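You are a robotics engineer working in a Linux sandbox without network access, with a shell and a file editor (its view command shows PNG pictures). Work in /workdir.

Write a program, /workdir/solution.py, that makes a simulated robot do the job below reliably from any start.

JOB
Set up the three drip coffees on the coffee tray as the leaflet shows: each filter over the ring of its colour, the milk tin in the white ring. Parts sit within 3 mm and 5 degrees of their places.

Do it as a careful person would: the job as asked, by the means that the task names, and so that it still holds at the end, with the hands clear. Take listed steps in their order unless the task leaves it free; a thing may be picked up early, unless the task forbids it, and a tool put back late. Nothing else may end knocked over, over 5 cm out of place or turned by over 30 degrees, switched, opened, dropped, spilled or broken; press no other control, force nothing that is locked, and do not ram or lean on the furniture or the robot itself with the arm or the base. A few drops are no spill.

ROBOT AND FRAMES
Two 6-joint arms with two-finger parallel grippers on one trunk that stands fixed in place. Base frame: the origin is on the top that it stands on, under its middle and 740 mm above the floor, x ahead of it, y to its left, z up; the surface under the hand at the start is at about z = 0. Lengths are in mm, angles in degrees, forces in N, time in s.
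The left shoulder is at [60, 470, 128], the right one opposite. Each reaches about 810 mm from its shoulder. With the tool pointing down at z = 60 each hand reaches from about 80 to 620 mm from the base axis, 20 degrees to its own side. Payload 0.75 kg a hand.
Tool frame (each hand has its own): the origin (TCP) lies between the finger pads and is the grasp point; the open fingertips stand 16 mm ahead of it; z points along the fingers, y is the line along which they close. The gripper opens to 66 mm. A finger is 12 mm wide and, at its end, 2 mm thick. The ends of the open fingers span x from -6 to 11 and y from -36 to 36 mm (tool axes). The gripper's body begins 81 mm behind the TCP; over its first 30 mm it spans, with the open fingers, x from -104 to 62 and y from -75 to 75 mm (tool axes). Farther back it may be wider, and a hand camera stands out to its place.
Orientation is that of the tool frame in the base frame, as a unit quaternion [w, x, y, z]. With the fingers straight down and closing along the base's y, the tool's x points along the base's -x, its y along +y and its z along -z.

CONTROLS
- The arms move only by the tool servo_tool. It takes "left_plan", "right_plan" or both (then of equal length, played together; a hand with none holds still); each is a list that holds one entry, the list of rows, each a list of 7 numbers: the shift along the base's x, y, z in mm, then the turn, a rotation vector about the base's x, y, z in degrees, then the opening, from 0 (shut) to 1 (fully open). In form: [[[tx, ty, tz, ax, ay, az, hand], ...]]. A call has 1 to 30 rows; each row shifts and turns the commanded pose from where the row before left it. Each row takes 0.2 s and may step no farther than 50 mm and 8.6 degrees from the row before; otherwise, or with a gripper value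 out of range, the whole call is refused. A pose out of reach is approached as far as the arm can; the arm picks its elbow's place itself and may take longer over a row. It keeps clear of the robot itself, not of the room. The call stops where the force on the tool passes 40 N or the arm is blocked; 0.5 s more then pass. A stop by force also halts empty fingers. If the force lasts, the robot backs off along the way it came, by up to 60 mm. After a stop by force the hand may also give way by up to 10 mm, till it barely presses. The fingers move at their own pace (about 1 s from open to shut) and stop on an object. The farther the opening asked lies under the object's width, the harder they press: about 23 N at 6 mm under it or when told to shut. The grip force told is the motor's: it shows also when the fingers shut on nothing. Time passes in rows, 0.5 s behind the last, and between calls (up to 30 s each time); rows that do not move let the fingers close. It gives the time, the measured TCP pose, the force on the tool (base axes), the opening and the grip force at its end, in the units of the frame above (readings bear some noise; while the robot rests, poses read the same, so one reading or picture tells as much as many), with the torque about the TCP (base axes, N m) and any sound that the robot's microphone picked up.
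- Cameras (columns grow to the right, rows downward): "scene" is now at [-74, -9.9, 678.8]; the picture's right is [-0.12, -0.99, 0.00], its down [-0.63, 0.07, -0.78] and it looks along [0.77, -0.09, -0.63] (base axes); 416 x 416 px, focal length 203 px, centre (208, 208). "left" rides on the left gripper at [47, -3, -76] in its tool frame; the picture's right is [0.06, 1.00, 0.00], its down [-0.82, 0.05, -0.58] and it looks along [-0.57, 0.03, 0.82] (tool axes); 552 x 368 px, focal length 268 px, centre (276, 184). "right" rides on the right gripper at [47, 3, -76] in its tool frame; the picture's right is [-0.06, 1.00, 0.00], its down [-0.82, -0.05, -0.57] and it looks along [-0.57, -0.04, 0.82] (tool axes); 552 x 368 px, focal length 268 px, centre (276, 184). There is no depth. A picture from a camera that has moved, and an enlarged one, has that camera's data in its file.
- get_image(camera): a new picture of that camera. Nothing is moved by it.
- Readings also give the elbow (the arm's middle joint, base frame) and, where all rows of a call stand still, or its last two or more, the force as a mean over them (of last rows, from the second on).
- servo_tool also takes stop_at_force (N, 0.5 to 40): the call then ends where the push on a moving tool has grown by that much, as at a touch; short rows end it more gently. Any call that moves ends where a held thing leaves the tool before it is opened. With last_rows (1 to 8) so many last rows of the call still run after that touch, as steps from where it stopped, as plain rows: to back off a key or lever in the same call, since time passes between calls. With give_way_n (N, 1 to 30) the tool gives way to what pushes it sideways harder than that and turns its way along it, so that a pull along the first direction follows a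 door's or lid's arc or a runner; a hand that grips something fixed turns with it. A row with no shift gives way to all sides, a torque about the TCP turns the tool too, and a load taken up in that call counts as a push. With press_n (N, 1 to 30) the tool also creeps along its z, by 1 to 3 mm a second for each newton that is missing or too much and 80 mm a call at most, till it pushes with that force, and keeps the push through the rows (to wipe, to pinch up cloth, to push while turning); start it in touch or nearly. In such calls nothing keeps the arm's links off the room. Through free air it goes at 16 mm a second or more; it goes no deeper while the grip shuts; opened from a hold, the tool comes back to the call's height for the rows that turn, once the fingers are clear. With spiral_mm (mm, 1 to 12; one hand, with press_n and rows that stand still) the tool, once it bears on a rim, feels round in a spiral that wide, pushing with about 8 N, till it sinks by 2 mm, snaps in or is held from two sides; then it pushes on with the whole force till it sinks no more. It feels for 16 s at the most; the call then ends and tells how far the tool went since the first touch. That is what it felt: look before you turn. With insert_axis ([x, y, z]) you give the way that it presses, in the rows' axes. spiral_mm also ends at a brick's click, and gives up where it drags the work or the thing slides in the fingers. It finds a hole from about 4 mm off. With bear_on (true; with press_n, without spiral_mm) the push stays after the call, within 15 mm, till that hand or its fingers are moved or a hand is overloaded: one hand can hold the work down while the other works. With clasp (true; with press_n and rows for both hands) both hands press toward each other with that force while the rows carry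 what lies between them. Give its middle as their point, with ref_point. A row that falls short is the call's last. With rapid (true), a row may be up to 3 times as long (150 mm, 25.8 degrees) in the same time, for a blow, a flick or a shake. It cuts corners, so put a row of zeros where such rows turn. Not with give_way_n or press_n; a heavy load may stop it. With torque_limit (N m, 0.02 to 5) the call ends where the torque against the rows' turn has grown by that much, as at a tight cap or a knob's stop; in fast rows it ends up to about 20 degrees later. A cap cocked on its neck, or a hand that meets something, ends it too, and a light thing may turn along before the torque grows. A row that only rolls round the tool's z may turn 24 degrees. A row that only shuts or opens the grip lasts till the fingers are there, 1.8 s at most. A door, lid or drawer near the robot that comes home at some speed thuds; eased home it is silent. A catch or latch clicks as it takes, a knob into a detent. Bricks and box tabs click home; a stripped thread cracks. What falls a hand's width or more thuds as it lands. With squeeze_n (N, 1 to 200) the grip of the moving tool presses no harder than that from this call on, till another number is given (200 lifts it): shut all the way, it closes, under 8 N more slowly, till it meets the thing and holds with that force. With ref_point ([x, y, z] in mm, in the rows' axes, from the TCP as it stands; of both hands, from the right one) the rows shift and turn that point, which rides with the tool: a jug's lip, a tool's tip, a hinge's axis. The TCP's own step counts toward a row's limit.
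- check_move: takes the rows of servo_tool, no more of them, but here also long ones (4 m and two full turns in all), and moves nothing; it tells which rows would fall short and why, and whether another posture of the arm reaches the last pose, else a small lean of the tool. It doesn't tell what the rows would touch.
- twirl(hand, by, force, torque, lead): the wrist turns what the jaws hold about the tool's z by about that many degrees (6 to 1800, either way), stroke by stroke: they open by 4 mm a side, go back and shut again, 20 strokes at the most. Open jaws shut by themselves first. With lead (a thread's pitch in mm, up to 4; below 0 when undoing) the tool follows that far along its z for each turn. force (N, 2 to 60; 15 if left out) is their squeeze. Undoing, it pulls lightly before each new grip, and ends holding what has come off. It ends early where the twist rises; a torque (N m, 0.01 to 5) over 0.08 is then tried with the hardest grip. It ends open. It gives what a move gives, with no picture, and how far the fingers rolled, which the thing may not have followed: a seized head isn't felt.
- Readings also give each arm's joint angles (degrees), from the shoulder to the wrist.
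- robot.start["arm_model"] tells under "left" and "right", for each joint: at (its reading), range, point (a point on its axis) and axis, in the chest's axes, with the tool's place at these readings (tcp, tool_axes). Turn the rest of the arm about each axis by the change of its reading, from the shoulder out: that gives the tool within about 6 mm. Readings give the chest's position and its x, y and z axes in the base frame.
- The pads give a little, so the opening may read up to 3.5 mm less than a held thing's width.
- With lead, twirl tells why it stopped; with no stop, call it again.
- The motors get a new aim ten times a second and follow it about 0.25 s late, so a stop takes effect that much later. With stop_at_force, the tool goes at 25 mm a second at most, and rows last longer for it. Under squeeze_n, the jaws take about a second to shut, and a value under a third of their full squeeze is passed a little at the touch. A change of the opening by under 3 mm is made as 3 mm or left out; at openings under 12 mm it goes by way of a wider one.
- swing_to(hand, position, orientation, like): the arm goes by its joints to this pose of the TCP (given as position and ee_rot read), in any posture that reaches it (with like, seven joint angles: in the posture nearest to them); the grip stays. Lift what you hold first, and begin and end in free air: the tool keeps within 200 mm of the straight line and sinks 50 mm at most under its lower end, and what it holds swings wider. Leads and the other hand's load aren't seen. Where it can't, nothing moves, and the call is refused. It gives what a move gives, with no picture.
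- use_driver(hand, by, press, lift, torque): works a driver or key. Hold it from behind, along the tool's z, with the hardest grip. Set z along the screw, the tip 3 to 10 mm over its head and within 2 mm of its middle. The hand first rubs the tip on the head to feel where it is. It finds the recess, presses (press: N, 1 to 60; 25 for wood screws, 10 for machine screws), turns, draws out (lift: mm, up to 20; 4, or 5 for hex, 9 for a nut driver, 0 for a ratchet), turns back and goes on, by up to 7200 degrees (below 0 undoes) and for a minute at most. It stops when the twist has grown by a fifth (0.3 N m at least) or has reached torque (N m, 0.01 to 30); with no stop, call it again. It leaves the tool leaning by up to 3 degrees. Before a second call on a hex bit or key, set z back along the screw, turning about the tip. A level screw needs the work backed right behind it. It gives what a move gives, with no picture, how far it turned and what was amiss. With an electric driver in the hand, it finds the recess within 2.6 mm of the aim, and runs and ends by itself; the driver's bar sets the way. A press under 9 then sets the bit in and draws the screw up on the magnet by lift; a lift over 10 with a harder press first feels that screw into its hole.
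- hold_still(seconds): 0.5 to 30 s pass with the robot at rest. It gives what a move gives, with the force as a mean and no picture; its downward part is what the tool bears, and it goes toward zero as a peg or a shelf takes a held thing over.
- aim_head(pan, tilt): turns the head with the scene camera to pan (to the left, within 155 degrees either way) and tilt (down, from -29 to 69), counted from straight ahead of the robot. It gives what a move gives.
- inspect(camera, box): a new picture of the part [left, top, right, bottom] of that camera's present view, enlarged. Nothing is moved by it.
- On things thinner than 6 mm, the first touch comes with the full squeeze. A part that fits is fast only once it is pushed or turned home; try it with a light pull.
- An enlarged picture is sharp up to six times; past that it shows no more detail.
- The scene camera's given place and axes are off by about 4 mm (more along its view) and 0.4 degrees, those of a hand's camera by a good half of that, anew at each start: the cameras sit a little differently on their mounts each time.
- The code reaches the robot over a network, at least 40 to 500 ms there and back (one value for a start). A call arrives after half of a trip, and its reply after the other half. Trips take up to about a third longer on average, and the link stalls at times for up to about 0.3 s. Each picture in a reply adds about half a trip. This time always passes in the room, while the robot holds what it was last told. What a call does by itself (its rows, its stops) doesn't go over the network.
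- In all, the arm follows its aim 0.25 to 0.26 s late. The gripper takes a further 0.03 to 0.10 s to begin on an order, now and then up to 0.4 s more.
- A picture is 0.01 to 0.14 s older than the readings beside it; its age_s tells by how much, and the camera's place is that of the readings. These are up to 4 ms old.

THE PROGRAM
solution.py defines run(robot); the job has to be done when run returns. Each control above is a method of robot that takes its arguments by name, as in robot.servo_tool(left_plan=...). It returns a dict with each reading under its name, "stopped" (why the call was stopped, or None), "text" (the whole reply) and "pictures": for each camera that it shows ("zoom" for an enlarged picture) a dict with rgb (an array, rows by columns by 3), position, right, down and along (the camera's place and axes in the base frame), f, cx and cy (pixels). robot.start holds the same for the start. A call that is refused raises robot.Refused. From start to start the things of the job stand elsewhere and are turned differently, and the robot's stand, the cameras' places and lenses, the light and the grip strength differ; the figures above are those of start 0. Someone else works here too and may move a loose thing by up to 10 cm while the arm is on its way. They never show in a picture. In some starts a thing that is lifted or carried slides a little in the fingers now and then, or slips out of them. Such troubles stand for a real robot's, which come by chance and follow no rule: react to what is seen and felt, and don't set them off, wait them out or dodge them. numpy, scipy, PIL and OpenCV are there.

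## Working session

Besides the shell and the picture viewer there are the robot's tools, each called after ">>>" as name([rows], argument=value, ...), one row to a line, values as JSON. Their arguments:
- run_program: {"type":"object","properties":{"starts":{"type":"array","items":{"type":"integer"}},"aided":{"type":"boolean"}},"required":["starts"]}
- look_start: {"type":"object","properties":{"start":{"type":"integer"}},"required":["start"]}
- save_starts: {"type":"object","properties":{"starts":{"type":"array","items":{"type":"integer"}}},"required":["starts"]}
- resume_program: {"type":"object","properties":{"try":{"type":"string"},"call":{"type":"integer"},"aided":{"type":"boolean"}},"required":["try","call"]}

Start 0 reads:
time: 0.0
left_position: [346.3, 692.6, 210.1]
left_ee_rot: [-0.012, -0.002, 1.0, -0.008]
left_ft_force: [0.0, -0.1, 0.5]
left_torque: [0.03, 0.04, -0.02]
left_opening: 66.1
left_gripper_force: 0.1
left_joint angles: [-37.9, 1.8, 0.0, 91.3, -0.2, 88.6, -37.7]
left_elbow: [115.0, 512.1, 425.9]
right_position: [355.3, -218.2, 220.8]
right_ee_rot: [-0.008, -0.004, 1.0, -0.006]
right_ft_force: [-0.7, -0.3, -0.5]
right_torque: [-0.05, 0.04, 0.0]
right_opening: 66.1
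right_gripper_force: 0.1
right_joint angles: [40.4, 6.3, 0.0, 83.6, 0.1, 91.3, 40.0]
right_elbow: [130.0, -410.1, 420.0]
chest position: [0.1, 0.1, 127.9]
chest axes: [[1.0, -0.0002, 0.0], [0.0002, 1.0, 0.0], [0.0, 0.0, 1.0]]
head pan, tilt: [-6.6, 39.1]
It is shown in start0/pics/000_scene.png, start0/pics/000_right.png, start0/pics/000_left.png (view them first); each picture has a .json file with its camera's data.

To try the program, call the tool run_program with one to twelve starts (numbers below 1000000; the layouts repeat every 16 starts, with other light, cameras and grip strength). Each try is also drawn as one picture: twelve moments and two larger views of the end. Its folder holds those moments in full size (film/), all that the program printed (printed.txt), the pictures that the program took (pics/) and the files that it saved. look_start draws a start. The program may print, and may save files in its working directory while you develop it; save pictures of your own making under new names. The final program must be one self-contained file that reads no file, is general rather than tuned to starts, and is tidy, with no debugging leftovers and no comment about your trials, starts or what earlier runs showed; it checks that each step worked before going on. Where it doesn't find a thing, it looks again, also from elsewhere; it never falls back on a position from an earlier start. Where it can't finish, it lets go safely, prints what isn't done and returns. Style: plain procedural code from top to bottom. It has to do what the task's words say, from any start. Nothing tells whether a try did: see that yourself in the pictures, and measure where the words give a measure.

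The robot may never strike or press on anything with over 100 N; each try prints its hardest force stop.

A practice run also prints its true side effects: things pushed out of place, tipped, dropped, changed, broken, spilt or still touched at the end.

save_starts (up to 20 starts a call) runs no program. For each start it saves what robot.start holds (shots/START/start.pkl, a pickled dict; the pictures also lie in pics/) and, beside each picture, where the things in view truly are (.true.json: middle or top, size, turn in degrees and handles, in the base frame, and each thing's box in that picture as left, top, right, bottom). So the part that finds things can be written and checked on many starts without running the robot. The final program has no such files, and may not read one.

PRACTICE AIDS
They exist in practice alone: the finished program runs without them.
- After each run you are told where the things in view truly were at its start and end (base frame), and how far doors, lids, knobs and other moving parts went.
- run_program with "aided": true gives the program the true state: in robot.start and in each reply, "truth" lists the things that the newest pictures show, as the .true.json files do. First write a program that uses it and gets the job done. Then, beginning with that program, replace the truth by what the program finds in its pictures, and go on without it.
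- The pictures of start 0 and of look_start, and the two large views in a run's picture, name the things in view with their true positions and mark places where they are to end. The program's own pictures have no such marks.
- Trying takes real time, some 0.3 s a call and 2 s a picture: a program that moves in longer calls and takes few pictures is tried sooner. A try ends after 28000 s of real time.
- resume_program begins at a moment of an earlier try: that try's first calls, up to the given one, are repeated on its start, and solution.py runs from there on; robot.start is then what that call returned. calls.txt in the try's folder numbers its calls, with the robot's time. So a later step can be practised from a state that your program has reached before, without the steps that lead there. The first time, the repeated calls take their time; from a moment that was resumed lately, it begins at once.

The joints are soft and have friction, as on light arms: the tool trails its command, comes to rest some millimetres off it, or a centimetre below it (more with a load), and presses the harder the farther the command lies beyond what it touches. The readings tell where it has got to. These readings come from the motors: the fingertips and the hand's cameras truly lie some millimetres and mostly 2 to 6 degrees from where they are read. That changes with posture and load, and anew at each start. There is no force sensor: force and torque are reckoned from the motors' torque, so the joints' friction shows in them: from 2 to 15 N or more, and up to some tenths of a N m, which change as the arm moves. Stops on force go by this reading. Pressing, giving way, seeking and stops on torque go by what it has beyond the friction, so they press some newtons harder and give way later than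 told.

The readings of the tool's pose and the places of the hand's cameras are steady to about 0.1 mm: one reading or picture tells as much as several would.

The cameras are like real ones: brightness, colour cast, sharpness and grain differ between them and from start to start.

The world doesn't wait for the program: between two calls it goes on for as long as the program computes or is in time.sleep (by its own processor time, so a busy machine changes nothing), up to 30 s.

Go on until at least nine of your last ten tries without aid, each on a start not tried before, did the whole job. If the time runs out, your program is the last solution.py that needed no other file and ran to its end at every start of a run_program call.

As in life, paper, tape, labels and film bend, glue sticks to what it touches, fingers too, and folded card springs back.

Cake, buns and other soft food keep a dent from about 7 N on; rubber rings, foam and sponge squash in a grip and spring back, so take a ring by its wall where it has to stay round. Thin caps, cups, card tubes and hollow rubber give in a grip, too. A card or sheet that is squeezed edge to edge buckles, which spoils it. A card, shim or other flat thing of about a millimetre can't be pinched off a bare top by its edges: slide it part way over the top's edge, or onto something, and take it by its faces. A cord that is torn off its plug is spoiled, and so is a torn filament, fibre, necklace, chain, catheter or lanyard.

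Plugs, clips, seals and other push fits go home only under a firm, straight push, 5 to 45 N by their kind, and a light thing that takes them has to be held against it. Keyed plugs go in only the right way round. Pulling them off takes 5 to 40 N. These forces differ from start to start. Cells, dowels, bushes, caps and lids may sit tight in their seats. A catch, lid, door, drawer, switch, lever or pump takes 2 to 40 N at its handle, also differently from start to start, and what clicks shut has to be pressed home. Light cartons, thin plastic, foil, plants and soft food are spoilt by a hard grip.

```bash
cd /workdir; ls -laR . | head -50; cat start0/pics/*.json; nproc; free -g; python3 -c "import cv2, scipy, numpy; print(cv2.__version__, scipy.__version__, numpy.__version__)"
```

```text
.:
total 16
drwxr-xr-x  4 agent agent 4096 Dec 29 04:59 .
drwxr-xr-x 22 root  root  4096 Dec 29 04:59 ..
drwxr-xr-x  2 agent agent 4096 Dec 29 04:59 pics
drwxr-xr-x  3 agent agent 4096 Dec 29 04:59 start0

./pics:
total 8
drwxr-xr-x 2 agent agent 4096 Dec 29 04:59 .
drwxr-xr-x 4 agent agent 4096 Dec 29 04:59 ..

./start0:
total 12
drwxr-xr-x 3 agent agent 4096 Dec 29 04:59 .
drwxr-xr-x 4 agent agent 4096 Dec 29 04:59 ..
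drwxr-xr-x 2 agent agent 4096 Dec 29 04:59 pics

./start0/pics:
total 892
drwxr-xr-x 2 agent agent   4096 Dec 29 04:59 .
drwxr-xr-x 3 agent agent   4096 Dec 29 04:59 ..
-rw-r--r-- 1 agent agent    193 Jan  1  1970 000_left.json
-rw-r--r-- 1 agent agent 256898 Jan  1  1970 000_left.png
-rw-r--r-- 1 agent agent    198 Jan  1  1970 000_right.json
-rw-r--r-- 1 agent agent 299821 Jan  1  1970 000_right.png
-rw-r--r-- 1 agent agent    193 Jan  1  1970 000_scene.json
-rw-r--r-- 1 agent agent 331119 Jan  1  1970 000_scene.png
{"position": [301.7, 691.2, 286.0], "right": [-0.0635, 0.9979, -0.0147], "down": [0.8299, 0.061, 0.5546], "along": [0.5543, 0.023, -0.832], "f": 267.7, "cx": 276.0, "cy": 184.0, "age_s": 0.039}{"position": [308.8, -215.1, 297.0], "right": [0.0535, 0.9985, -0.0141], "down": [0.8257, -0.0363, 0.5629], "along": [0.5615, -0.0419, -0.8264], "f": 267.7, "cx": 276.0, "cy": 184.0, "age_s": 0.035}{"position": [-74.0, -9.9, 678.8], "right": [-0.115, -0.9934, 0.0], "down": [-0.6264, 0.0725, -0.7761], "along": [0.771, -0.0893, -0.6306], "f": 203.0, "cx": 208.0, "cy": 208.0, "age_s": 0.041}2
               total        used        free      shared  buff/cache   available
Mem:               3           0           3           0           0           3
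Swap:              0           0           0
4.12.0 1.16.1 2.3.5
```

View /workdir/start0/pics/000_scene.png

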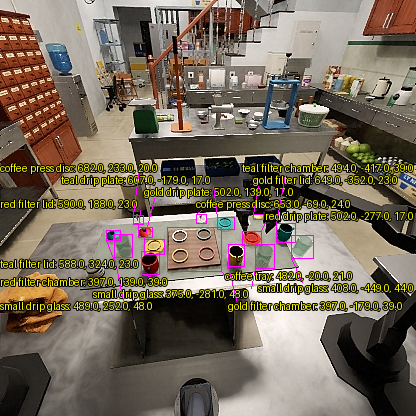

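View /workdir/start0/pics/000_right.png

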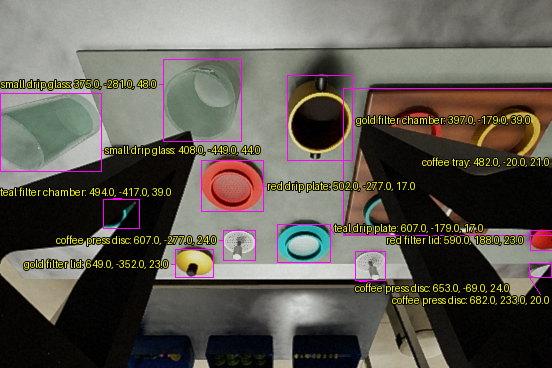

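View /workdir/start0/pics/000_left.png

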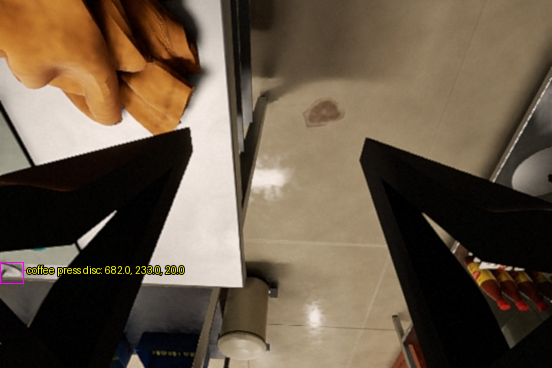

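>>> save_starts(starts=[0,1,2,3,4,5,6,7,8,9,10,11,12,13,14,15])

```text
shots/0: start.pkl, pics/000_scene.true.json, pics/000_right.true.json, pics/000_left.true.json
shots/1: start.pkl, pics/000_scene.true.json, pics/000_right.true.json, pics/000_left.true.json
shots/2: start.pkl, pics/000_scene.true.json, pics/000_right.true.json, pics/000_left.true.json
shots/3: start.pkl, pics/000_scene.true.json, pics/000_right.true.json, pics/000_left.true.json
shots/4: start.pkl, pics/000_scene.true.json, pics/000_right.true.json, pics/000_left.true.json
shots/5: start.pkl, pics/000_scene.true.json, pics/000_right.true.json, pics/000_left.true.json
shots/6: start.pkl, pics/000_scene.true.json, pics/000_right.true.json, pics/000_left.true.json
shots/7: start.pkl, pics/000_scene.true.json, pics/000_right.true.json, pics/000_left.true.json
shots/8: start.pkl, pics/000_scene.true.json, pics/000_right.true.json, pics/000_left.true.json
shots/9: start.pkl, pics/000_scene.true.json, pics/000_right.true.json, pics/000_left.true.json
shots/10: start.pkl, pics/000_scene.true.json, pics/000_right.true.json, pics/000_left.true.json
shots/11: start.pkl, pics/000_scene.true.json, pics/000_right.true.json, pics/000_left.true.json
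shots/12: start.pkl, pics/000_scene.true.json, pics/000_right.true.json, pics/000_left.true.json
shots/13: start.pkl, pics/000_scene.true.json, pics/000_right.true.json, pics/000_left.true.json
shots/14: start.pkl, pics/000_scene.true.json, pics/000_right.true.json, pics/000_left.true.json
shots/15: start.pkl, pics/000_scene.true.json, pics/000_right.true.json, pics/000_left.true.json
```

>>> look_start(start=1)

```text
time: 0.0
left_position: [287.9, 4.8, 218.3]
left_ee_rot: [-0.005, 0.003, 1.0, 0.01]
left_ft_force: [-0.8, 0.3, -0.5]
left_torque: [-0.02, -0.01, -0.02]
left_opening: 66.0
left_gripper_force: 0.2
left_joint angles: [63.9, 40.6, 0.0, 29.8, 0.1, 111.0, 63.5]
left_elbow: [166.0, 254.2, 317.0]
right_position: [315.6, -275.0, 330.5]
right_ee_rot: [-0.007, -0.002, 1.0, -0.006]
right_ft_force: [-0.1, 0.9, -0.2]
right_torque: [0.02, 0.0, -0.03]
right_opening: 66.0
right_gripper_force: 0.1
right_joint angles: [37.4, -3.3, 0.0, 74.0, 0.0, 110.4, 37.1]
right_elbow: [93.0, -443.9, 431.2]
chest position: [-0.0, 0.1, 128.1]
chest axes: [[1.0, -0.0002, 0.0], [0.0002, 1.0, 0.0], [0.0, 0.0, 1.0]]
head pan, tilt: [-10.6, 47.4]
pictures: runs/002_start1/pics/000_scene.png, runs/002_start1/pics/000_right.png, runs/002_start1/pics/000_left.png
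```

```bash
cd /workdir; ls -R shots/0 runs; cat shots/0/pics/000_scene.true.json; echo; python3 -c "
import pickle,pprint
d=pickle.load(open('shots/0/start.pkl','rb'))
for k,v in d.items():
    if k=='pictures':
        for c,p in v.items(): print(c,{a:(b.shape if a=='rgb' else b) for a,b in p.items()})
    else: print(k, repr(v))
"
```

```text
runs:
002_start1

runs/002_start1:
pics

runs/002_start1/pics:
000_left.json
000_left.png
000_right.json
000_right.png
000_scene.json
000_scene.png

shots/0:
pics
start.pkl

shots/0/pics:
000_left.json
000_left.png
000_left.true.json
000_right.json
000_right.png
000_right.true.json
000_scene.json
000_scene.png
000_scene.true.json
{"time_s": 0.0, "things": [{"name": "coffee tray", "centre": [482.0, -20.0, 21.0], "size": [205.0, 205.0, 26.0], "yaw": 90.0, "tilt": 0, "foot_top_z": [8.0, 34.0], "box": [167, 227, 221, 271]}, {"name": "small drip glass", "centre": [408.0, -449.0, 44.0], "size": [58.0, 58.0, 80.0], "yaw": -159.0, "tilt": 10, "foot_top_z": [-2.0, 90.0], "box": [291, 235, 313, 258]}, {"name": "red drip plate", "centre": [502.0, -277.0, 17.0], "size": [80.0, 80.0, 17.0], "yaw": 90.0, "tilt": 0, "foot_top_z": [8.0, 25.0], "box": [242, 231, 261, 245]}, {"name": "red filter chamber", "centre": [397.0, 139.0, 39.0], "size": [80.0, 57.0, 62.0], "yaw": 180.0, "tilt": 0, "foot_top_z": [8.0, 70.0], "box": [141, 251, 159, 274]}, {"name": "coffee press disc", "centre": [653.0, -69.0, 24.0], "size": [48.0, 48.0, 32.0], "yaw": -146.0, "tilt": 0, "foot_top_z": [8.0, 40.0], "box": [196, 214, 206, 223]}, {"name": "red filter lid", "centre": [590.0, 188.0, 23.0], "size": [60.0, 60.0, 29.0], "yaw": 76.0, "tilt": 0, "foot_top_z": [8.0, 37.0], "box": [138, 227, 152, 237]}, {"name": "small drip glass", "centre": [375.0, -281.0, 48.0], "size":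 [58.0, 58.0, 80.0], "yaw": 84.0, "tilt": 0, "foot_top_z": [8.0, 88.0], "box": [255, 244, 274, 268]}, {"name": "gold drip plate", "centre": [502.0, 139.0, 17.0], "size": [80.0, 80.0, 17.0], "yaw": 90.0, "tilt": 0, "foot_top_z": [8.0, 25.0], "box": [144, 239, 164, 254]}, {"name": "gold filter chamber", "centre": [397.0, -179.0, 39.0], "size": [80.0, 57.0, 62.0], "yaw": 180.0, "tilt": 0, "foot_top_z": [8.0, 70.0], "box": [228, 244, 244, 266]}, {"name": "coffee press disc", "centre": [607.0, -277.0, 24.0], "size": [48.0, 48.0, 32.0], "yaw": 90.0, "tilt": 0, "foot_top_z": [8.0, 40.0]}, {"name": "gold filter lid", "centre": [649.0, -352.0, 23.0], "size": [60.0, 60.0, 29.0], "yaw": 163.0, "tilt": 0, "foot_top_z": [8.0, 37.0], "box": [253, 214, 263, 219]}, {"name": "small drip glass", "centre": [489.0, 252.0, 48.0], "size": [58.0, 58.0, 80.0], "yaw": -20.0, "tilt": 0, "foot_top_z": [8.0, 88.0], "box": [114, 234, 132, 257]}, {"name": "teal drip plate", "centre": [607.0, -179.0, 17.0], "size": [80.0, 80.0, 17.0], "yaw": 90.0, "tilt": 0, "foot_top_z": [8.0, 25.0], "box": [217, 217, 234, 229]}, {"name": "teal filter chamber", "centre": [494.0, -417.0, 39.0], "size": [80.0, 57.0, 62.0], "yaw": 95.0, "tilt": 0, "foot_top_z": [8.0, 70.0], "box": [276, 223, 295, 242]}, {"name": "coffee press disc", "centre": [682.0, 233.0, 20.0], "size": [48.0, 48.0, 32.0], "yaw": -5.0, "tilt": 12, "foot_top_z": [-1.0, 41.0], "box": [133, 215, 143, 224]}, {"name": "teal filter lid", "centre": [588.0, 324.0, 23.0], "size": [60.0, 60.0, 29.0], "yaw": 67.0, "tilt": 0, "foot_top_z": [8.0, 37.0], "box": [106, 230, 120, 240]}]}
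stopped None
text 'time: 0.0\nleft_position: [346.3, 692.6, 210.1]\nleft_ee_rot: [-0.012, -0.002, 1.0, -0.008]\nleft_ft_force: [0.0, -0.1, 0.5]\nleft_torque: [0.03, 0.04, -0.02]\nleft_opening: 66.1\nleft_gripper_force: 0.1\nleft_joint angles: [-37.9, 1.8, 0.0, 91.3, -0.2, 88.6, -37.7]\nleft_elbow: [115.0, 512.1, 425.9]\nright_position: [355.3, -218.2, 220.8]\nright_ee_rot: [-0.008, -0.004, 1.0, -0.006]\nright_ft_force: [-0.7, -0.3, -0.5]\nright_torque: [-0.05, 0.04, 0.0]\nright_opening: 66.1\nright_gripper_force: 0.1\nright_joint angles: [40.4, 6.3, 0.0, 83.6, 0.1, 91.3, 40.0]\nright_elbow: [130.0, -410.1, 420.0]\nchest position: [0.1, 0.1, 127.9]\nchest axes: [[1.0, -0.0002, 0.0], [0.0002, 1.0, 0.0], [0.0, 0.0, 1.0]]\nhead pan, tilt: [-6.6, 39.1]'
time 0.0
left_position [346.3, 692.6, 210.1]
left_ee_rot [-0.012, -0.002, 1.0, -0.008]
left_ft_force [0.0, -0.1, 0.5]
left_torque [0.03, 0.04, -0.02]
left_opening 66.1
left_gripper_force 0.1
left_joint angles [-37.9, 1.8, 0.0, 91.3, -0.2, 88.6, -37.7]
left_elbow [115.0, 512.1, 425.9]
right_position [355.3, -218.2, 220.8]
right_ee_rot [-0.008, -0.004, 1.0, -0.006]
right_ft_force [-0.7, -0.3, -0.5]
right_torque [-0.05, 0.04, 0.0]
right_opening 66.1
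right_gripper_force 0.1
right_joint angles [40.4, 6.3, 0.0, 83.6, 0.1, 91.3, 40.0]
right_elbow [130.0, -410.1, 420.0]
chest position [0.1, 0.1, 127.9]
chest axes [[1.0, -0.0002, 0.0], [0.0002, 1.0, 0.0], [0.0, 0.0, 1.0]]
head pan, tilt [-6.6, 39.1]
scene {'position': array([-74. ,  -9.9, 678.8]), 'right': array([-0.115 , -0.9934,  0.    ]), 'down': array([-0.6264,  0.0725, -0.7761]), 'along': array([ 0.771 , -0.0893, -0.6306]), 'f': 203.0, 'cx': 208.0, 'cy': 208.0, 'age_s': 0.041, 'rgb': (416, 416, 3)}
right {'position': array([ 308.8, -215.1,  297. ]), 'right': array([ 0.0535,  0.9985, -0.0141]), 'down': array([ 0.8257, -0.0363,  0.5629]), 'along': array([ 0.5615, -0.0419, -0.8264]), 'f': 267.7, 'cx': 276.0, 'cy': 184.0, 'age_s': 0.035, 'rgb': (368, 552, 3)}
left {'position': array([301.7, 691.2, 286. ]), 'right': array([-0.0635,  0.9979, -0.0147]), 'down': array([0.8299, 0.061 , 0.5546]), 'along': array([ 0.5543,  0.023 , -0.832 ]), 'f': 267.7, 'cx': 276.0, 'cy': 184.0, 'age_s': 0.039, 'rgb': (368, 552, 3)}
arm_model {'left': {'at': [-37.86, 1.81, 0.0, 91.32, -0.15, 88.55, -37.68], 'range': [[-175.0, 175.0], [-104.0, 70.0], [0.0, 0.0], [2.0, 178.0], [-175.0, 175.0], [-105.0, 126.0], [-175.0, 175.0]], 'point': [[60.0, 470.0, -48.0], [60.0, 470.0, 0.0], [60.0, 470.0, 0.0], [114.5, 512.3, 298.0], [272.1, 634.9, 287.1], [351.0, 696.2, 281.7], [348.4, 694.5, 177.0]], 'axis': [[0.0, 0.0, -1.0], [-0.6137, 0.7895, 0.0], [0.0, 0.0, 0.0], [-0.6137, 0.7895, 0.0], [-0.7884, -0.6128, 0.0545], [-0.6136, 0.7896, 0.0026], [0.0247, 0.0159, 0.9996]], 'slides': [False, False, False, False, False, False, False], 'tcp': [346.1, 693.0, 82.0], 'tool_axes': [[-0.9997, -0.0037, 0.024], [-0.0041, 0.9999, -0.0158], [-0.0239, -0.0159, -0.9996]]}, 'right': {'at': [40.44, 6.31, 0.0, 83.55, 0.05, 91.33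, 40.01], 'range': [[-175.0, 175.0], [-104.0, 70.0], [0.0, 0.0], [2.0, 178.0], [-175.0, 175.0], [-105.0, 126.0], [-175.0, 175.0]], 'point': [[60.0, -470.0, -48.0], [60.0, -470.0, 0.0], [60.0, -470.0, 0.0], [130.2, -410.2, 291.7], [282.4, -280.5, 292.1], [358.5, -215.6, 292.4], [356.8, -217.0, 187.6]], 'axis': [[0.0, 0.0, 1.0], [-0.6486, 0.7611, 0.0], [0.0, 0.0, 0.0], [-0.6486, 0.7611, 0.0], [0.7611, 0.6486, 0.0023], [-0.6487, 0.7611, 0.0009], [-0.0165, -0.0129, -0.9998]], 'slides': [False, False, False, False, False, False, False], 'tcp': [355.3, -218.2, 92.7], 'tool_axes': [[-0.9999, -0.0066, 0.0158], [-0.0068, 0.9999, -0.0128], [-0.0157, -0.0129, -0.9998]]}}
```

View /workdir/runs/002_start1/pics/000_scene.png

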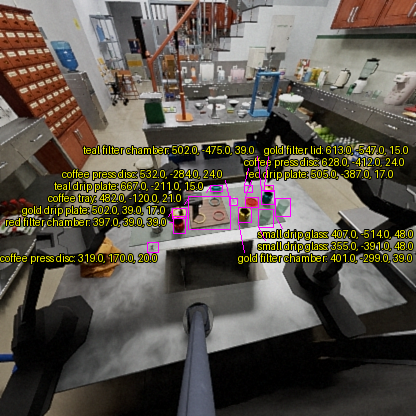

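View /workdir/runs/002_start1/pics/000_left.png

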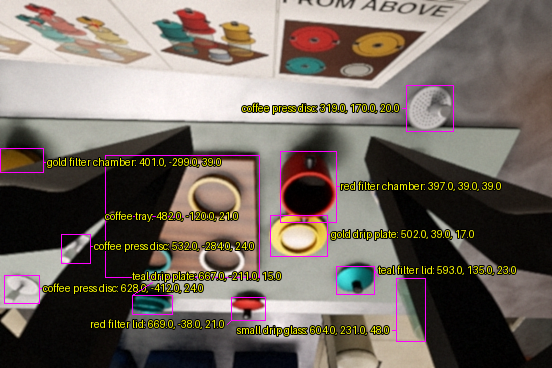

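```bash
cd /workdir; python3 -c "
import json,glob,pickle
for s in range(16):
    T={}
    for c in ['scene','left','right']:
        for t in json.load(open(f'shots/{s}/pics/000_{c}.true.json'))['things']:
            T[(t['name'],tuple(t['centre']))]=t
    d=pickle.load(open(f'shots/{s}/start.pkl','rb'))
    print('---',s,len(T), d['left_position'],d['right_position'],d['head pan, tilt'], d['pictures']['scene']['position'], d['pictures']['scene']['f'], d['pictures']['left']['f'])
    for k in sorted(T): t=T[k]; print('  ',t['name'],t['centre'],t['size'],t['yaw'],t['tilt'],t['foot_top_z'], {a:b for a,b in t.items() if a not in ('name','centre','size','yaw','tilt','foot_top_z','box')} or '')
" > /tmp/all.txt; head -120 /tmp/all.txt; grep -- --- /tmp/all.txt
```

```text
--- 0 16 [346.3, 692.6, 210.1] [355.3, -218.2, 220.8] [-6.6, 39.1] [-74.   -9.9 678.8] 203.0 267.7
   coffee press disc [607.0, -277.0, 24.0] [48.0, 48.0, 32.0] 90.0 0 [8.0, 40.0] 
   coffee press disc [653.0, -69.0, 24.0] [48.0, 48.0, 32.0] -146.0 0 [8.0, 40.0] 
   coffee press disc [682.0, 233.0, 20.0] [48.0, 48.0, 32.0] -5.0 12 [-1.0, 41.0] 
   coffee tray [482.0, -20.0, 21.0] [205.0, 205.0, 26.0] 90.0 0 [8.0, 34.0] 
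   gold drip plate [502.0, 139.0, 17.0] [80.0, 80.0, 17.0] 90.0 0 [8.0, 25.0] 
   gold filter chamber [397.0, -179.0, 39.0] [80.0, 57.0, 62.0] 180.0 0 [8.0, 70.0] 
   gold filter lid [649.0, -352.0, 23.0] [60.0, 60.0, 29.0] 163.0 0 [8.0, 37.0] 
   red drip plate [502.0, -277.0, 17.0] [80.0, 80.0, 17.0] 90.0 0 [8.0, 25.0] 
   red filter chamber [397.0, 139.0, 39.0] [80.0, 57.0, 62.0] 180.0 0 [8.0, 70.0] 
   red filter lid [590.0, 188.0, 23.0] [60.0, 60.0, 29.0] 76.0 0 [8.0, 37.0] 
   small drip glass [375.0, -281.0, 48.0] [58.0, 58.0, 80.0] 84.0 0 [8.0, 88.0] 
   small drip glass [408.0, -449.0, 44.0] [58.0, 58.0, 80.0] -159.0 10 [-2.0, 90.0] 
   small drip glass [489.0, 252.0, 48.0] [58.0, 58.0, 80.0] -20.0 0 [8.0, 88.0] 
   teal drip plate [607.0, -179.0, 17.0] [80.0, 80.0, 17.0] 90.0 0 [8.0, 25.0] 
   teal filter chamber [494.0, -417.0, 39.0] [80.0, 57.0, 62.0] 95.0 0 [8.0, 70.0] 
   teal filter lid [588.0, 324.0, 23.0] [60.0, 60.0, 29.0] 67.0 0 [8.0, 37.0] 
--- 1 16 [287.9, 4.8, 218.3] [315.6, -275.0, 330.5] [-10.6, 47.4] [-81.2 -14.8 666.7] 156.3 267.7
   coffee press disc [319.0, 170.0, 20.0] [48.0, 48.0, 32.0] 58.0 11 [-2.0, 42.0] 
   coffee press disc [532.0, -284.0, 24.0] [48.0, 48.0, 32.0] -9.0 0 [8.0, 40.0] 
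   coffee press disc [628.0, -412.0, 24.0] [48.0, 48.0, 32.0] -177.0 0 [8.0, 40.0] 
   coffee tray [482.0, -120.0, 21.0] [205.0, 205.0, 26.0] 90.0 0 [8.0, 34.0] 
   gold drip plate [502.0, 39.0, 17.0] [80.0, 80.0, 17.0] 90.0 0 [8.0, 25.0] 
   gold filter chamber [401.0, -299.0, 39.0] [80.0, 57.0, 62.0] -6.0 0 [8.0, 70.0] 
   gold filter lid [613.0, -547.0, 15.0] [60.0, 60.0, 29.0] 148.0 2 [-1.0, 32.0] 
   red drip plate [505.0, -387.0, 17.0] [80.0, 80.0, 17.0] -174.0 0 [8.0, 25.0] 
   red filter chamber [397.0, 39.0, 39.0] [80.0, 57.0, 62.0] 180.0 0 [8.0, 70.0] 
   red filter lid [669.0, -38.0, 21.0] [60.0, 60.0, 29.0] 145.0 19 [-6.0, 48.0] 
   small drip glass [355.0, -391.0, 48.0] [58.0, 58.0, 80.0] -126.0 0 [8.0, 88.0] 
   small drip glass [407.0, -514.0, 48.0] [58.0, 58.0, 80.0] -143.0 0 [8.0, 88.0] 
   small drip glass [604.0, 231.0, 48.0] [58.0, 58.0, 80.0] -70.0 0 [8.0, 88.0] 
   teal drip plate [667.0, -211.0, 15.0] [80.0, 80.0, 17.0] 45.0 19 [-11.0, 42.0] 
   teal filter chamber [502.0, -475.0, 39.0] [80.0, 57.0, 62.0] 180.0 0 [8.0, 70.0] 
   teal filter lid [593.0, 135.0, 23.0] [60.0, 60.0, 29.0] 179.0 0 [8.0, 37.0] 
--- 2 16 [341.6, 87.6, 219.1] [300.1, -187.3, 289.1] [-8.5, 40.2] [-75.1 -12.7 677.2] 197.6 267.7
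   coffee press disc [483.0, -183.0, 24.0] [48.0, 48.0, 32.0] 155.0 0 [8.0, 40.0] 
   coffee press disc [578.0, 293.0, 24.0] [48.0, 48.0, 32.0] -59.0 0 [8.0, 40.0] 
   coffee press disc [617.0, -308.0, 24.0] [48.0, 48.0, 32.0] -168.0 0 [8.0, 40.0] 
   coffee tray [482.0, -20.0, 21.0] [205.0, 205.0, 26.0] 90.0 0 [8.0, 34.0] 
   gold drip plate [502.0, 139.0, 17.0] [80.0, 80.0, 17.0] 90.0 0 [8.0, 25.0] 
   gold filter chamber [397.0, -179.0, 39.0] [80.0, 57.0, 62.0] 180.0 0 [8.0, 70.0] 
   red drip plate [502.0, -277.0, 17.0] [80.0, 80.0, 17.0] 90.0 0 [8.0, 25.0] 
   red filter chamber [391.0, 130.0, 39.0] [80.0, 57.0, 62.0] 2.0 0 [8.0, 70.0] 
   red filter lid [670.0, -22.0, 21.0] [60.0, 60.0, 29.0] 14.0 17 [-4.0, 45.0] 
   small drip glass [364.0, 251.0, 48.0] [58.0, 58.0, 80.0] -65.0 0 [8.0, 88.0] 
   small drip glass [376.0, -445.0, 40.0] [58.0, 58.0, 80.0] 10.0 0 [0.0, 80.0] 
   small drip glass [390.0, -322.0, 48.0] [58.0, 58.0, 80.0] 105.0 0 [8.0, 88.0] 
   small milk tin [677.0, 253.0, 31.0] [50.0, 50.0, 52.0] -128.0 14 [-3.0, 65.0] 
   teal drip plate [635.0, -201.0, 17.0] [80.0, 80.0, 17.0] 119.0 0 [8.0, 25.0] 
   teal filter chamber [513.0, -440.0, 35.0] [80.0, 57.0, 62.0] 72.0 13 [-6.0, 76.0] 
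   teal filter lid [502.0, 237.0, 23.0] [60.0, 60.0, 29.0] 90.0 0 [8.0, 37.0] 
--- 3 16 [337.0, 102.8, 219.6] [362.7, -206.0, 220.2] [-1.6, 43.8] [-76.9  -2.3 671.8] 197.3 267.7
   coffee press disc [552.0, -188.0, 24.0] [48.0, 48.0, 32.0] -23.0 0 [8.0, 40.0] 
   coffee press disc [594.0, -275.0, 24.0] [48.0, 48.0, 32.0] 144.0 0 [8.0, 40.0] 
   coffee press disc [646.0, 304.0, 24.0] [48.0, 48.0, 32.0] -59.0 0 [8.0, 40.0] 
   coffee tray [482.0, -20.0, 21.0] [205.0, 205.0, 26.0] 90.0 0 [8.0, 34.0] 
   gold drip plate [502.0, 139.0, 17.0] [80.0, 80.0, 17.0] 90.0 0 [8.0, 25.0] 
   gold filter chamber [397.0, -179.0, 39.0] [80.0, 57.0, 62.0] 180.0 0 [8.0, 70.0] 
   red drip plate [462.0, -307.0, 17.0] [80.0, 80.0, 17.0] 85.0 0 [8.0, 25.0] 
   red filter chamber [628.0, 148.0, 39.0] [80.0, 57.0, 62.0] 130.0 0 [8.0, 70.0] 
   red filter lid [649.0, 21.0, 23.0] [60.0, 60.0, 29.0] -75.0 0 [8.0, 37.0] 
   small drip glass [369.0, -280.0, 48.0] [58.0, 58.0, 80.0] -101.0 0 [8.0, 88.0] 
   small drip glass [403.0, 211.0, 48.0] [58.0, 58.0, 80.0] 3.0 0 [8.0, 88.0] 
   small drip glass [458.0, -447.0, 40.0] [58.0, 58.0, 80.0] -160.0 0 [0.0, 80.0] 
   small milk tin [331.0, 344.0, 32.0] [50.0, 50.0, 52.0] 76.0 16 [-2.0, 65.0] 
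   teal drip plate [644.0, -110.0, 17.0] [80.0, 80.0, 17.0] 95.0 0 [8.0, 25.0] 
   teal filter chamber [533.0, -436.0, 36.0] [80.0, 57.0, 62.0] -94.0 16 [-5.0, 77.0] 
   teal filter lid [502.0, 237.0, 23.0] [60.0, 60.0, 29.0] 90.0 0 [8.0, 37.0] 
--- 4 16 [348.3, 56.1, 218.8] [360.0, -211.2, 220.3] [-8.7, 49.7] [-82.8 -11.8 663.6] 177.9 267.7
   coffee press disc [486.0, -236.0, 24.0] [48.0, 48.0, 32.0] -82.0 0 [8.0, 40.0] 
   coffee press disc [607.0, -327.0, 24.0] [48.0, 48.0, 32.0] 90.0 0 [8.0, 40.0] 
   coffee press disc [672.0, 222.0, 22.0] [48.0, 48.0, 32.0] 165.0 17 [-2.0, 46.0] 
   coffee tray [482.0, -70.0, 21.0] [205.0, 205.0, 26.0] 90.0 0 [8.0, 34.0] 
   gold drip plate [502.0, 89.0, 17.0] [80.0, 80.0, 17.0] 90.0 0 [8.0, 25.0] 
   gold filter chamber [397.0, -229.0, 39.0] [80.0, 57.0, 62.0] 180.0 0 [8.0, 70.0] 
   gold filter lid [645.0, -486.0, 19.0] [60.0, 60.0, 29.0] -9.0 13 [-3.0, 41.0] 
   red drip plate [502.0, -327.0, 17.0] [80.0, 80.0, 17.0] 90.0 0 [8.0, 25.0] 
   red filter chamber [397.0, 89.0, 39.0] [80.0, 57.0, 62.0] 180.0 0 [8.0, 70.0] 
   red filter lid [658.0, 106.0, 23.0] [60.0, 60.0, 29.0] -149.0 0 [8.0, 37.0] 
   small drip glass [346.0, 192.0, 48.0] [58.0, 58.0, 80.0] 60.0 0 [8.0, 88.0] 
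   small drip glass [361.0, -358.0, 48.0] [58.0, 58.0, 80.0] 120.0 0 [8.0, 88.0] 
   small drip glass [403.0, -458.0, 48.0] [58.0, 58.0, 80.0] 119.0 0 [8.0, 88.0] 
   teal drip plate [667.0, -202.0, 15.0] [80.0, 80.0, 17.0] -26.0 19 [-10.0, 40.0] 
   teal filter chamber [518.0, -483.0, 36.0] [80.0, 57.0, 62.0] -115.0 19 [-8.0, 81.0] 
   teal filter lid [502.0, 187.0, 23.0] [60.0, 60.0, 29.0] 90.0 0 [8.0, 37.0] 
--- 5 16 [335.0, 109.1, 219.9] [308.7, -172.3, 274.3] [-1.7, 52.6] [-84.7  -2.1 659.7] 172.8 267.7
   coffee press disc [502.0, -179.0, 24.0] [48.0, 48.0, 32.0] 90.0 0 [8.0, 40.0] 
   coffee press disc [624.0, -311.0, 24.0] [48.0, 48.0, 32.0] 175.0 0 [8.0, 40.0] 
   coffee press disc [633.0, 266.0, 24.0] [48.0, 48.0, 32.0] -179.0 0 [8.0, 40.0] 
   coffee tray [482.0, -20.0, 21.0] [205.0, 205.0, 26.0] 90.0 0 [8.0, 34.0] 
   gold drip plate [502.0, 139.0, 17.0] [80.0, 80.0, 17.0] 90.0 0 [8.0, 25.0] 
   gold filter chamber [397.0, -179.0, 39.0] [80.0, 57.0, 62.0] 180.0 0 [8.0, 70.0] 
   gold filter lid [647.0, -417.0, 23.0] [60.0, 60.0, 29.0] 73.0 0 [8.0, 37.0] 
   red drip plate [502.0, -277.0, 17.0] [80.0, 80.0, 17.0] 90.0 0 [8.0, 25.0] 
   red filter chamber [397.0, 139.0, 39.0] [80.0, 57.0, 62.0] 180.0 0 [8.0, 70.0] 
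   red filter lid [655.0, 161.0, 23.0] [60.0, 60.0, 29.0] 114.0 0 [8.0, 37.0] 
   small drip glass [371.0, -386.0, 48.0] [58.0, 58.0, 80.0] 62.0 0 [8.0, 88.0] 
   small drip glass [371.0, -280.0, 48.0] [58.0, 58.0, 80.0] 4.0 0 [8.0, 88.0] 
   small drip glass [566.0, 358.0, 48.0] [58.0, 58.0, 80.0] -13.0 0 [8.0, 88.0] 
   teal drip plate [649.0, -184.0, 17.0] [80.0, 80.0, 17.0] 102.0 0 [8.0, 25.0] 
   teal filter chamber [506.0, -405.0, 39.0] [80.0, 57.0, 62.0] 134.0 0 [8.0, 70.0] 
   teal filter lid [323.0, 267.0, 19.0] [60.0, 60.0, 29.0] 16.0 12 [-3.0, 41.0] 
--- 6 16 [340.6, 93.8, 250.6] [357.0, -216.4, 220.2] [-4.5, 42.4] [-76.   -6.5 673.9] 215.0 267.7
   coffee press disc [502.0, -179.0, 24.0] [48.0, 48.0, 32.0] 90.0 0 [8.0, 40.0] 
   coffee press disc [587.0, -275.0, 24.0] [48.0, 48.0, 32.0] 157.0 0 [8.0, 40.0] 
   coffee press disc [618.0, 334.0, 24.0] [48.0, 48.0, 32.0] -36.0 0 [8.0, 40.0] 
   coffee tray [482.0, -20.0, 21.0] [205.0, 205.0, 26.0] 90.0 0 [8.0, 34.0] 
   gold drip plate [502.0, 139.0, 17.0] [80.0, 80.0, 17.0] 90.0 0 [8.0, 25.0] 
   gold filter chamber [384.0, -219.0, 39.0] [80.0, 57.0, 62.0] 7.0 0 [8.0, 70.0] 
   gold filter lid [634.0, -376.0, 23.0] [60.0, 60.0, 29.0] -135.0 0 [8.0, 37.0] 
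   red drip plate [502.0, -277.0, 17.0] [80.0, 80.0, 17.0] 90.0 0 [8.0, 25.0] 
   red filter chamber [388.0, 192.0, 39.0] [80.0, 57.0, 62.0] -113.0 0 [8.0, 70.0] 
   red filter lid [681.0, 73.0, 19.0] [60.0, 60.0, 29.0] -167.0 12 [-3.0, 40.0] 
   small drip glass [357.0, -402.0, 48.0] [58.0, 58.0, 80.0] -60.0 0 [8.0, 88.0] 
   small drip glass [372.0, -310.0, 48.0] [58.0, 58.0, 80.0] 129.0 0 [8.0, 88.0] 
   small drip glass [607.0, 236.0, 48.0] [58.0, 58.0, 80.0] -155.0 0 [8.0, 88.0] 
   teal drip plate [649.0, -107.0, 17.0] [80.0, 80.0, 17.0] -159.0 0 [8.0, 25.0] 
   teal filter chamber [520.0, -403.0, 39.0] [80.0, 57.0, 62.0] 69.0 0 [8.0, 70.0] 
   teal filter lid [502.0, 237.0, 23.0] [60.0, 60.0, 29.0] 90.0 0 [8.0, 37.0] 
--- 7 16 [328.9, 128.4, 219.8] [324.2, -137.1, 257.4] [-5.1, 55.3] [-87.8  -6.5 656.3] 211.3 267.7
--- 0 16 [346.3, 692.6, 210.1] [355.3, -218.2, 220.8] [-6.6, 39.1] [-74.   -9.9 678.8] 203.0 267.7
--- 1 16 [287.9, 4.8, 218.3] [315.6, -275.0, 330.5] [-10.6, 47.4] [-81.2 -14.8 666.7] 156.3 267.7
--- 2 16 [341.6, 87.6, 219.1] [300.1, -187.3, 289.1] [-8.5, 40.2] [-75.1 -12.7 677.2] 197.6 267.7
--- 3 16 [337.0, 102.8, 219.6] [362.7, -206.0, 220.2] [-1.6, 43.8] [-76.9  -2.3 671.8] 197.3 267.7
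--- 4 16 [348.3, 56.1, 218.8] [360.0, -211.2, 220.3] [-8.7, 49.7] [-82.8 -11.8 663.6] 177.9 267.7
--- 5 16 [335.0, 109.1, 219.9] [308.7, -172.3, 274.3] [-1.7, 52.6] [-84.7  -2.1 659.7] 172.8 267.7
--- 6 16 [340.6, 93.8, 250.6] [357.0, -216.4, 220.2] [-4.5, 42.4] [-76.   -6.5 673.9] 215.0 267.7
--- 7 16 [328.9, 128.4, 219.8] [324.2, -137.1, 257.4] [-5.1, 55.3] [-87.8  -6.5 656.3] 211.3 267.7
--- 8 16 [343.5, 78.3, 219.1] [346.8, -233.0, 221.1] [-4.0, 55.9] [-88.3  -5.  655.4] 207.2 267.7
--- 9 16 [344.8, 73.5, 218.9] [297.1, -191.4, 283.0] [-5.7, 53.4] [-85.9  -7.3 658.6] 175.7 267.7
--- 10 16 [287.4, 17.9, 218.9] [347.3, -231.4, 221.0] [-3.7, 52.8] [-85.   -4.8 659.5] 165.4 267.7
--- 11 16 [339.7, 94.2, 219.8] [309.2, -170.9, 280.6] [-2.4, 52.1] [-84.4  -3.2 660.3] 191.4 267.7
--- 12 16 [338.5, 98.5, 219.2] [345.6, -235.3, 220.9] [-0.1, 46.6] [-7.920e+01 -2.000e-01  6.679e+02] 212.1 267.7
--- 13 16 [351.4, 31.8, 218.5] [274.6, -223.1, 306.4] [-9.5, 53.3] [-86.5 -12.3 658.7] 213.0 267.7
--- 14 16 [346.7, 63.0, 218.6] [337.0, -247.1, 241.7] [-3.4, 53.1] [-85.3  -4.4 659.1] 191.7 267.7
--- 15 16 [277.6, 81.6, 275.8] [365.1, -201.9, 220.4] [-2.7, 50.8] [-83.   -3.6 662.1] 186.0 267.7
```

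```bash
cd /workdir; mkdir -p viz; python3 -c "
import pickle,cv2,numpy as np
for name,rng in (('a',range(0,8)),('b',range(8,16))):
    ims=[]
    for s in rng:
        d=pickle.load(open(f'shots/{s}/start.pkl','rb'))
        ims.append(d['pictures']['scene']['rgb'][:,:,::-1])
    cv2.imwrite(f'viz/scenes_{name}.png',np.vstack([np.hstack(ims[:4]),np.hstack(ims[4:])]))
"
```

```text
(no output)
```

View /workdir/viz/scenes_a.png

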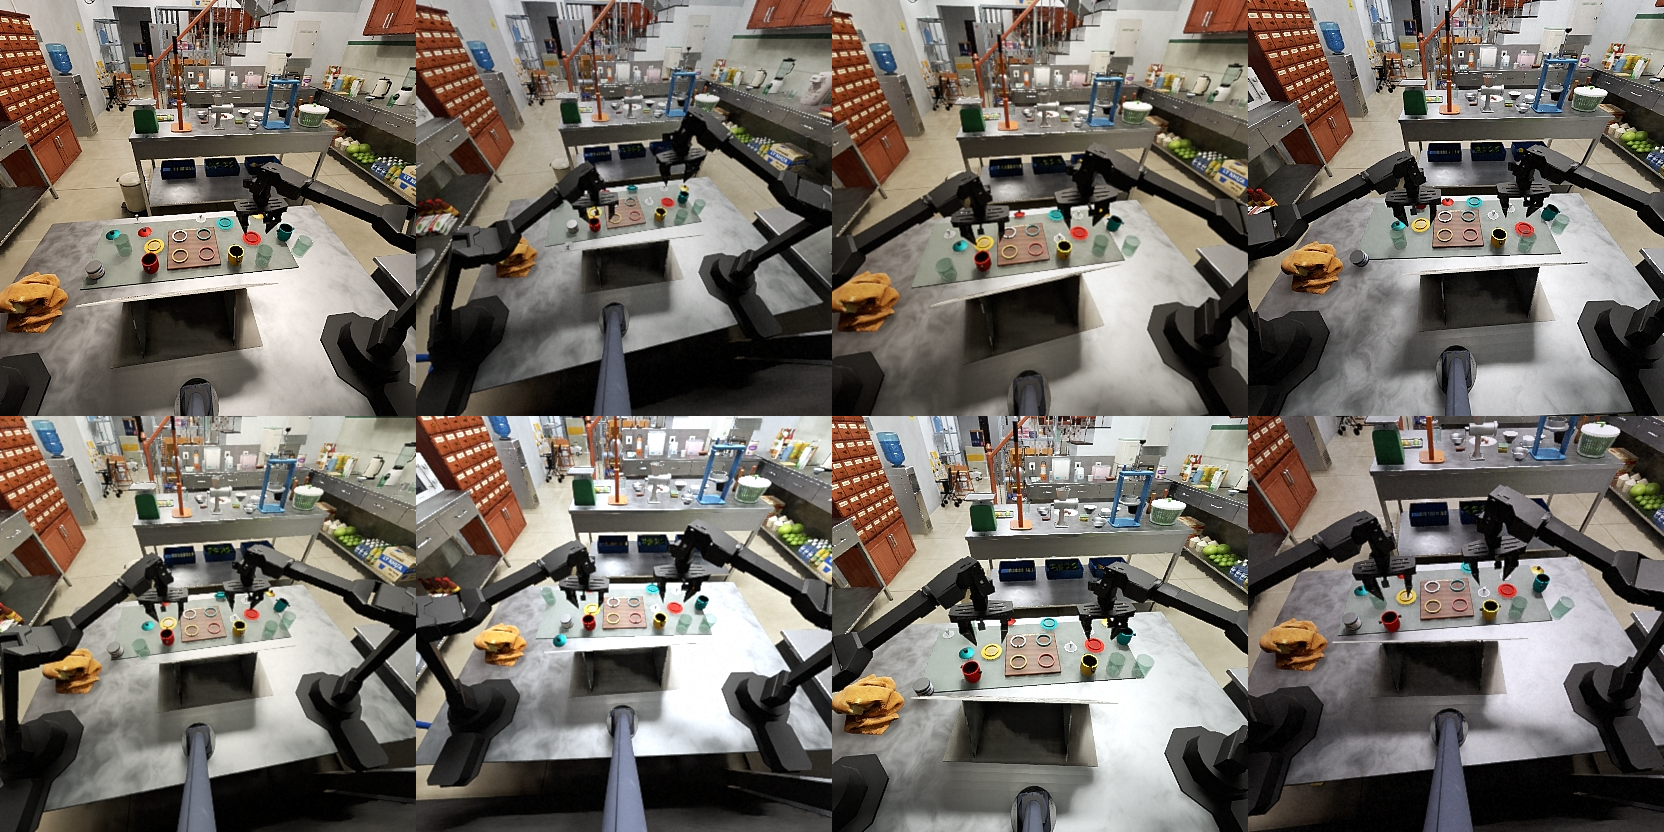

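```bash
cd /workdir; python3 -c "
import json,glob,pickle
for s in range(16):
    T={}
    for c in ['scene','left','right']:
        for t in json.load(open(f'shots/{s}/pics/000_{c}.true.json'))['things']:
            T[(t['name'],tuple(t['centre']))]=t
    ab=lambda n:''.join(w[0] for w in n.split()) if 0 else n.replace('coffee press ','').replace('small drip ','').replace('filter ','').replace('drip ','').replace('small milk ','').replace('coffee ','').replace('chamber','ch').replace('plate','pl').replace('gold ','G').replace('red ','R').replace('teal ','T')
    if s>=7: print(s,'; '.join('%s %d,%d%s%s'%(ab(k[0]),k[1][0],k[1][1],(' y%d'%T[k]['yaw'] if 'chamber' in k[0] or 'tray' in k[0] else ''),(' T%d'%T[k]['tilt'] if T[k]['tilt'] else (' low' if T[k]['foot_top_z'][0]<5 else ''))) for k in sorted(T)))
"; python3 -c "
import pickle,cv2,numpy as np
ims=[]
for s in (1,10,15,13,9,2):
    d=pickle.load(open(f'shots/{s}/start.pkl','rb'))
    ims.append(d['pictures']['left' if s in(1,10,15) else 'right']['rgb'][::-1,::-1,::-1])
cv2.imwrite(f'viz/hands.png',np.vstack([np.hstack(ims[:3]),np.hstack(ims[3:])]))
"
```

```text
7 disc 502,-179; disc 592,-290; disc 684,291 T11; tray 482,-20 y90; Gpl 502,139; Gch 382,-178 y-82; Glid 618,-446 T2; Rpl 502,-277; Rch 361,181 y-73; Rlid 638,159; glass 365,-443 T12; glass 376,-279; glass 470,240; Tpl 660,-137; Tch 506,-413 y-24; Tlid 551,326
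8 disc 536,-166; disc 607,-277; disc 655,300; tray 482,-20 y90; Gpl 502,139; Gch 397,-179 y180; Glid 617,-415; Rpl 502,-277; Rch 397,139 y180; Rlid 661,-23; glass 380,-435 T17; glass 401,-321; glass 549,373; Tpl 671,-159 T16; Tch 492,-450 y-93 low; Tlid 502,237
9 disc 607,-277; disc 607,237; disc 680,-86 T12; tray 482,-20 y90; Gpl 502,139; Gch 397,-179 y180; Glid 607,-375; Rpl 482,-293; Rch 400,201 y49; Rlid 672,66 T16; glass 368,-454 low; glass 387,-336; glass 558,365; Tpl 607,-179; Tch 485,-416 y-169; Tlid 529,250
10 disc 417,204; disc 626,-390; disc 673,-154 T16; tray 482,-70 y90; Gpl 502,89; Gch 396,-254 y175; Glid 591,-499 T2; Rpl 512,-334; Rch 397,89 y180; Rlid 653,45; glass 317,259 T11; glass 397,-425; glass 397,-327; Tpl 628,-293; Tch 480,-468 y105; Tlid 502,187
11 disc 485,138; disc 559,369; disc 613,-282; tray 490,-24 y90; Gpl 663,-21; Gch 404,-183 y180; Glid 612,-380; Rpl 529,-289; Rch 406,135 y180; Rlid 608,150; glass 364,242; glass 384,-413; glass 403,-281; Tpl 614,-184; Tch 517,-412 y171; Tlid 597,257
12 disc 523,-196; disc 590,252; disc 601,-312; tray 482,-20 y90; Gpl 502,139; Gch 397,-179 y180; Glid 625,-408; Rpl 502,-277; Rch 390,150 y16; Rlid 651,34; glass 313,360 T10; glass 360,-408; glass 397,-277; Tpl 674,-186 T14; Tch 527,-409 y-104; Tlid 674,228 T15
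13 disc 502,-229; disc 558,178; disc 609,-352; tray 482,-70 y90; Gpl 668,-38 T18; Gch 371,-247 y26; Glid 647,-442; Rpl 502,-327; Rch 397,89 y180; Rlid 672,108 T16; glass 390,-495 T11; glass 412,-371; glass 606,282; Tpl 671,-205 T16; Tch 491,-482 y172 T22; Tlid 415,198
14 disc 609,307; disc 644,-333; disc 677,-88 T16; tray 487,-26 y89; Gpl 510,132; Gch 400,-184 y179; Glid 633,-427; Rpl 503,-284; Rch 405,134 y179; Rlid 655,41; glass 357,-396; glass 372,244; glass 408,-281; Tpl 610,-187; Tch 512,-450 y-45 low; Tlid 511,230
15 disc 501,-177; disc 606,-275; disc 644,234; tray 481,-18 y90; Gpl 501,141; Gch 396,-177 y180; Glid 621,-355; Rpl 501,-275; Rch 396,141 y180; Rlid 672,63 T16; glass 377,-395; glass 396,-275; glass 437,237; Tpl 606,-177; Tch 500,-373 y180; Tlid 587,361
```

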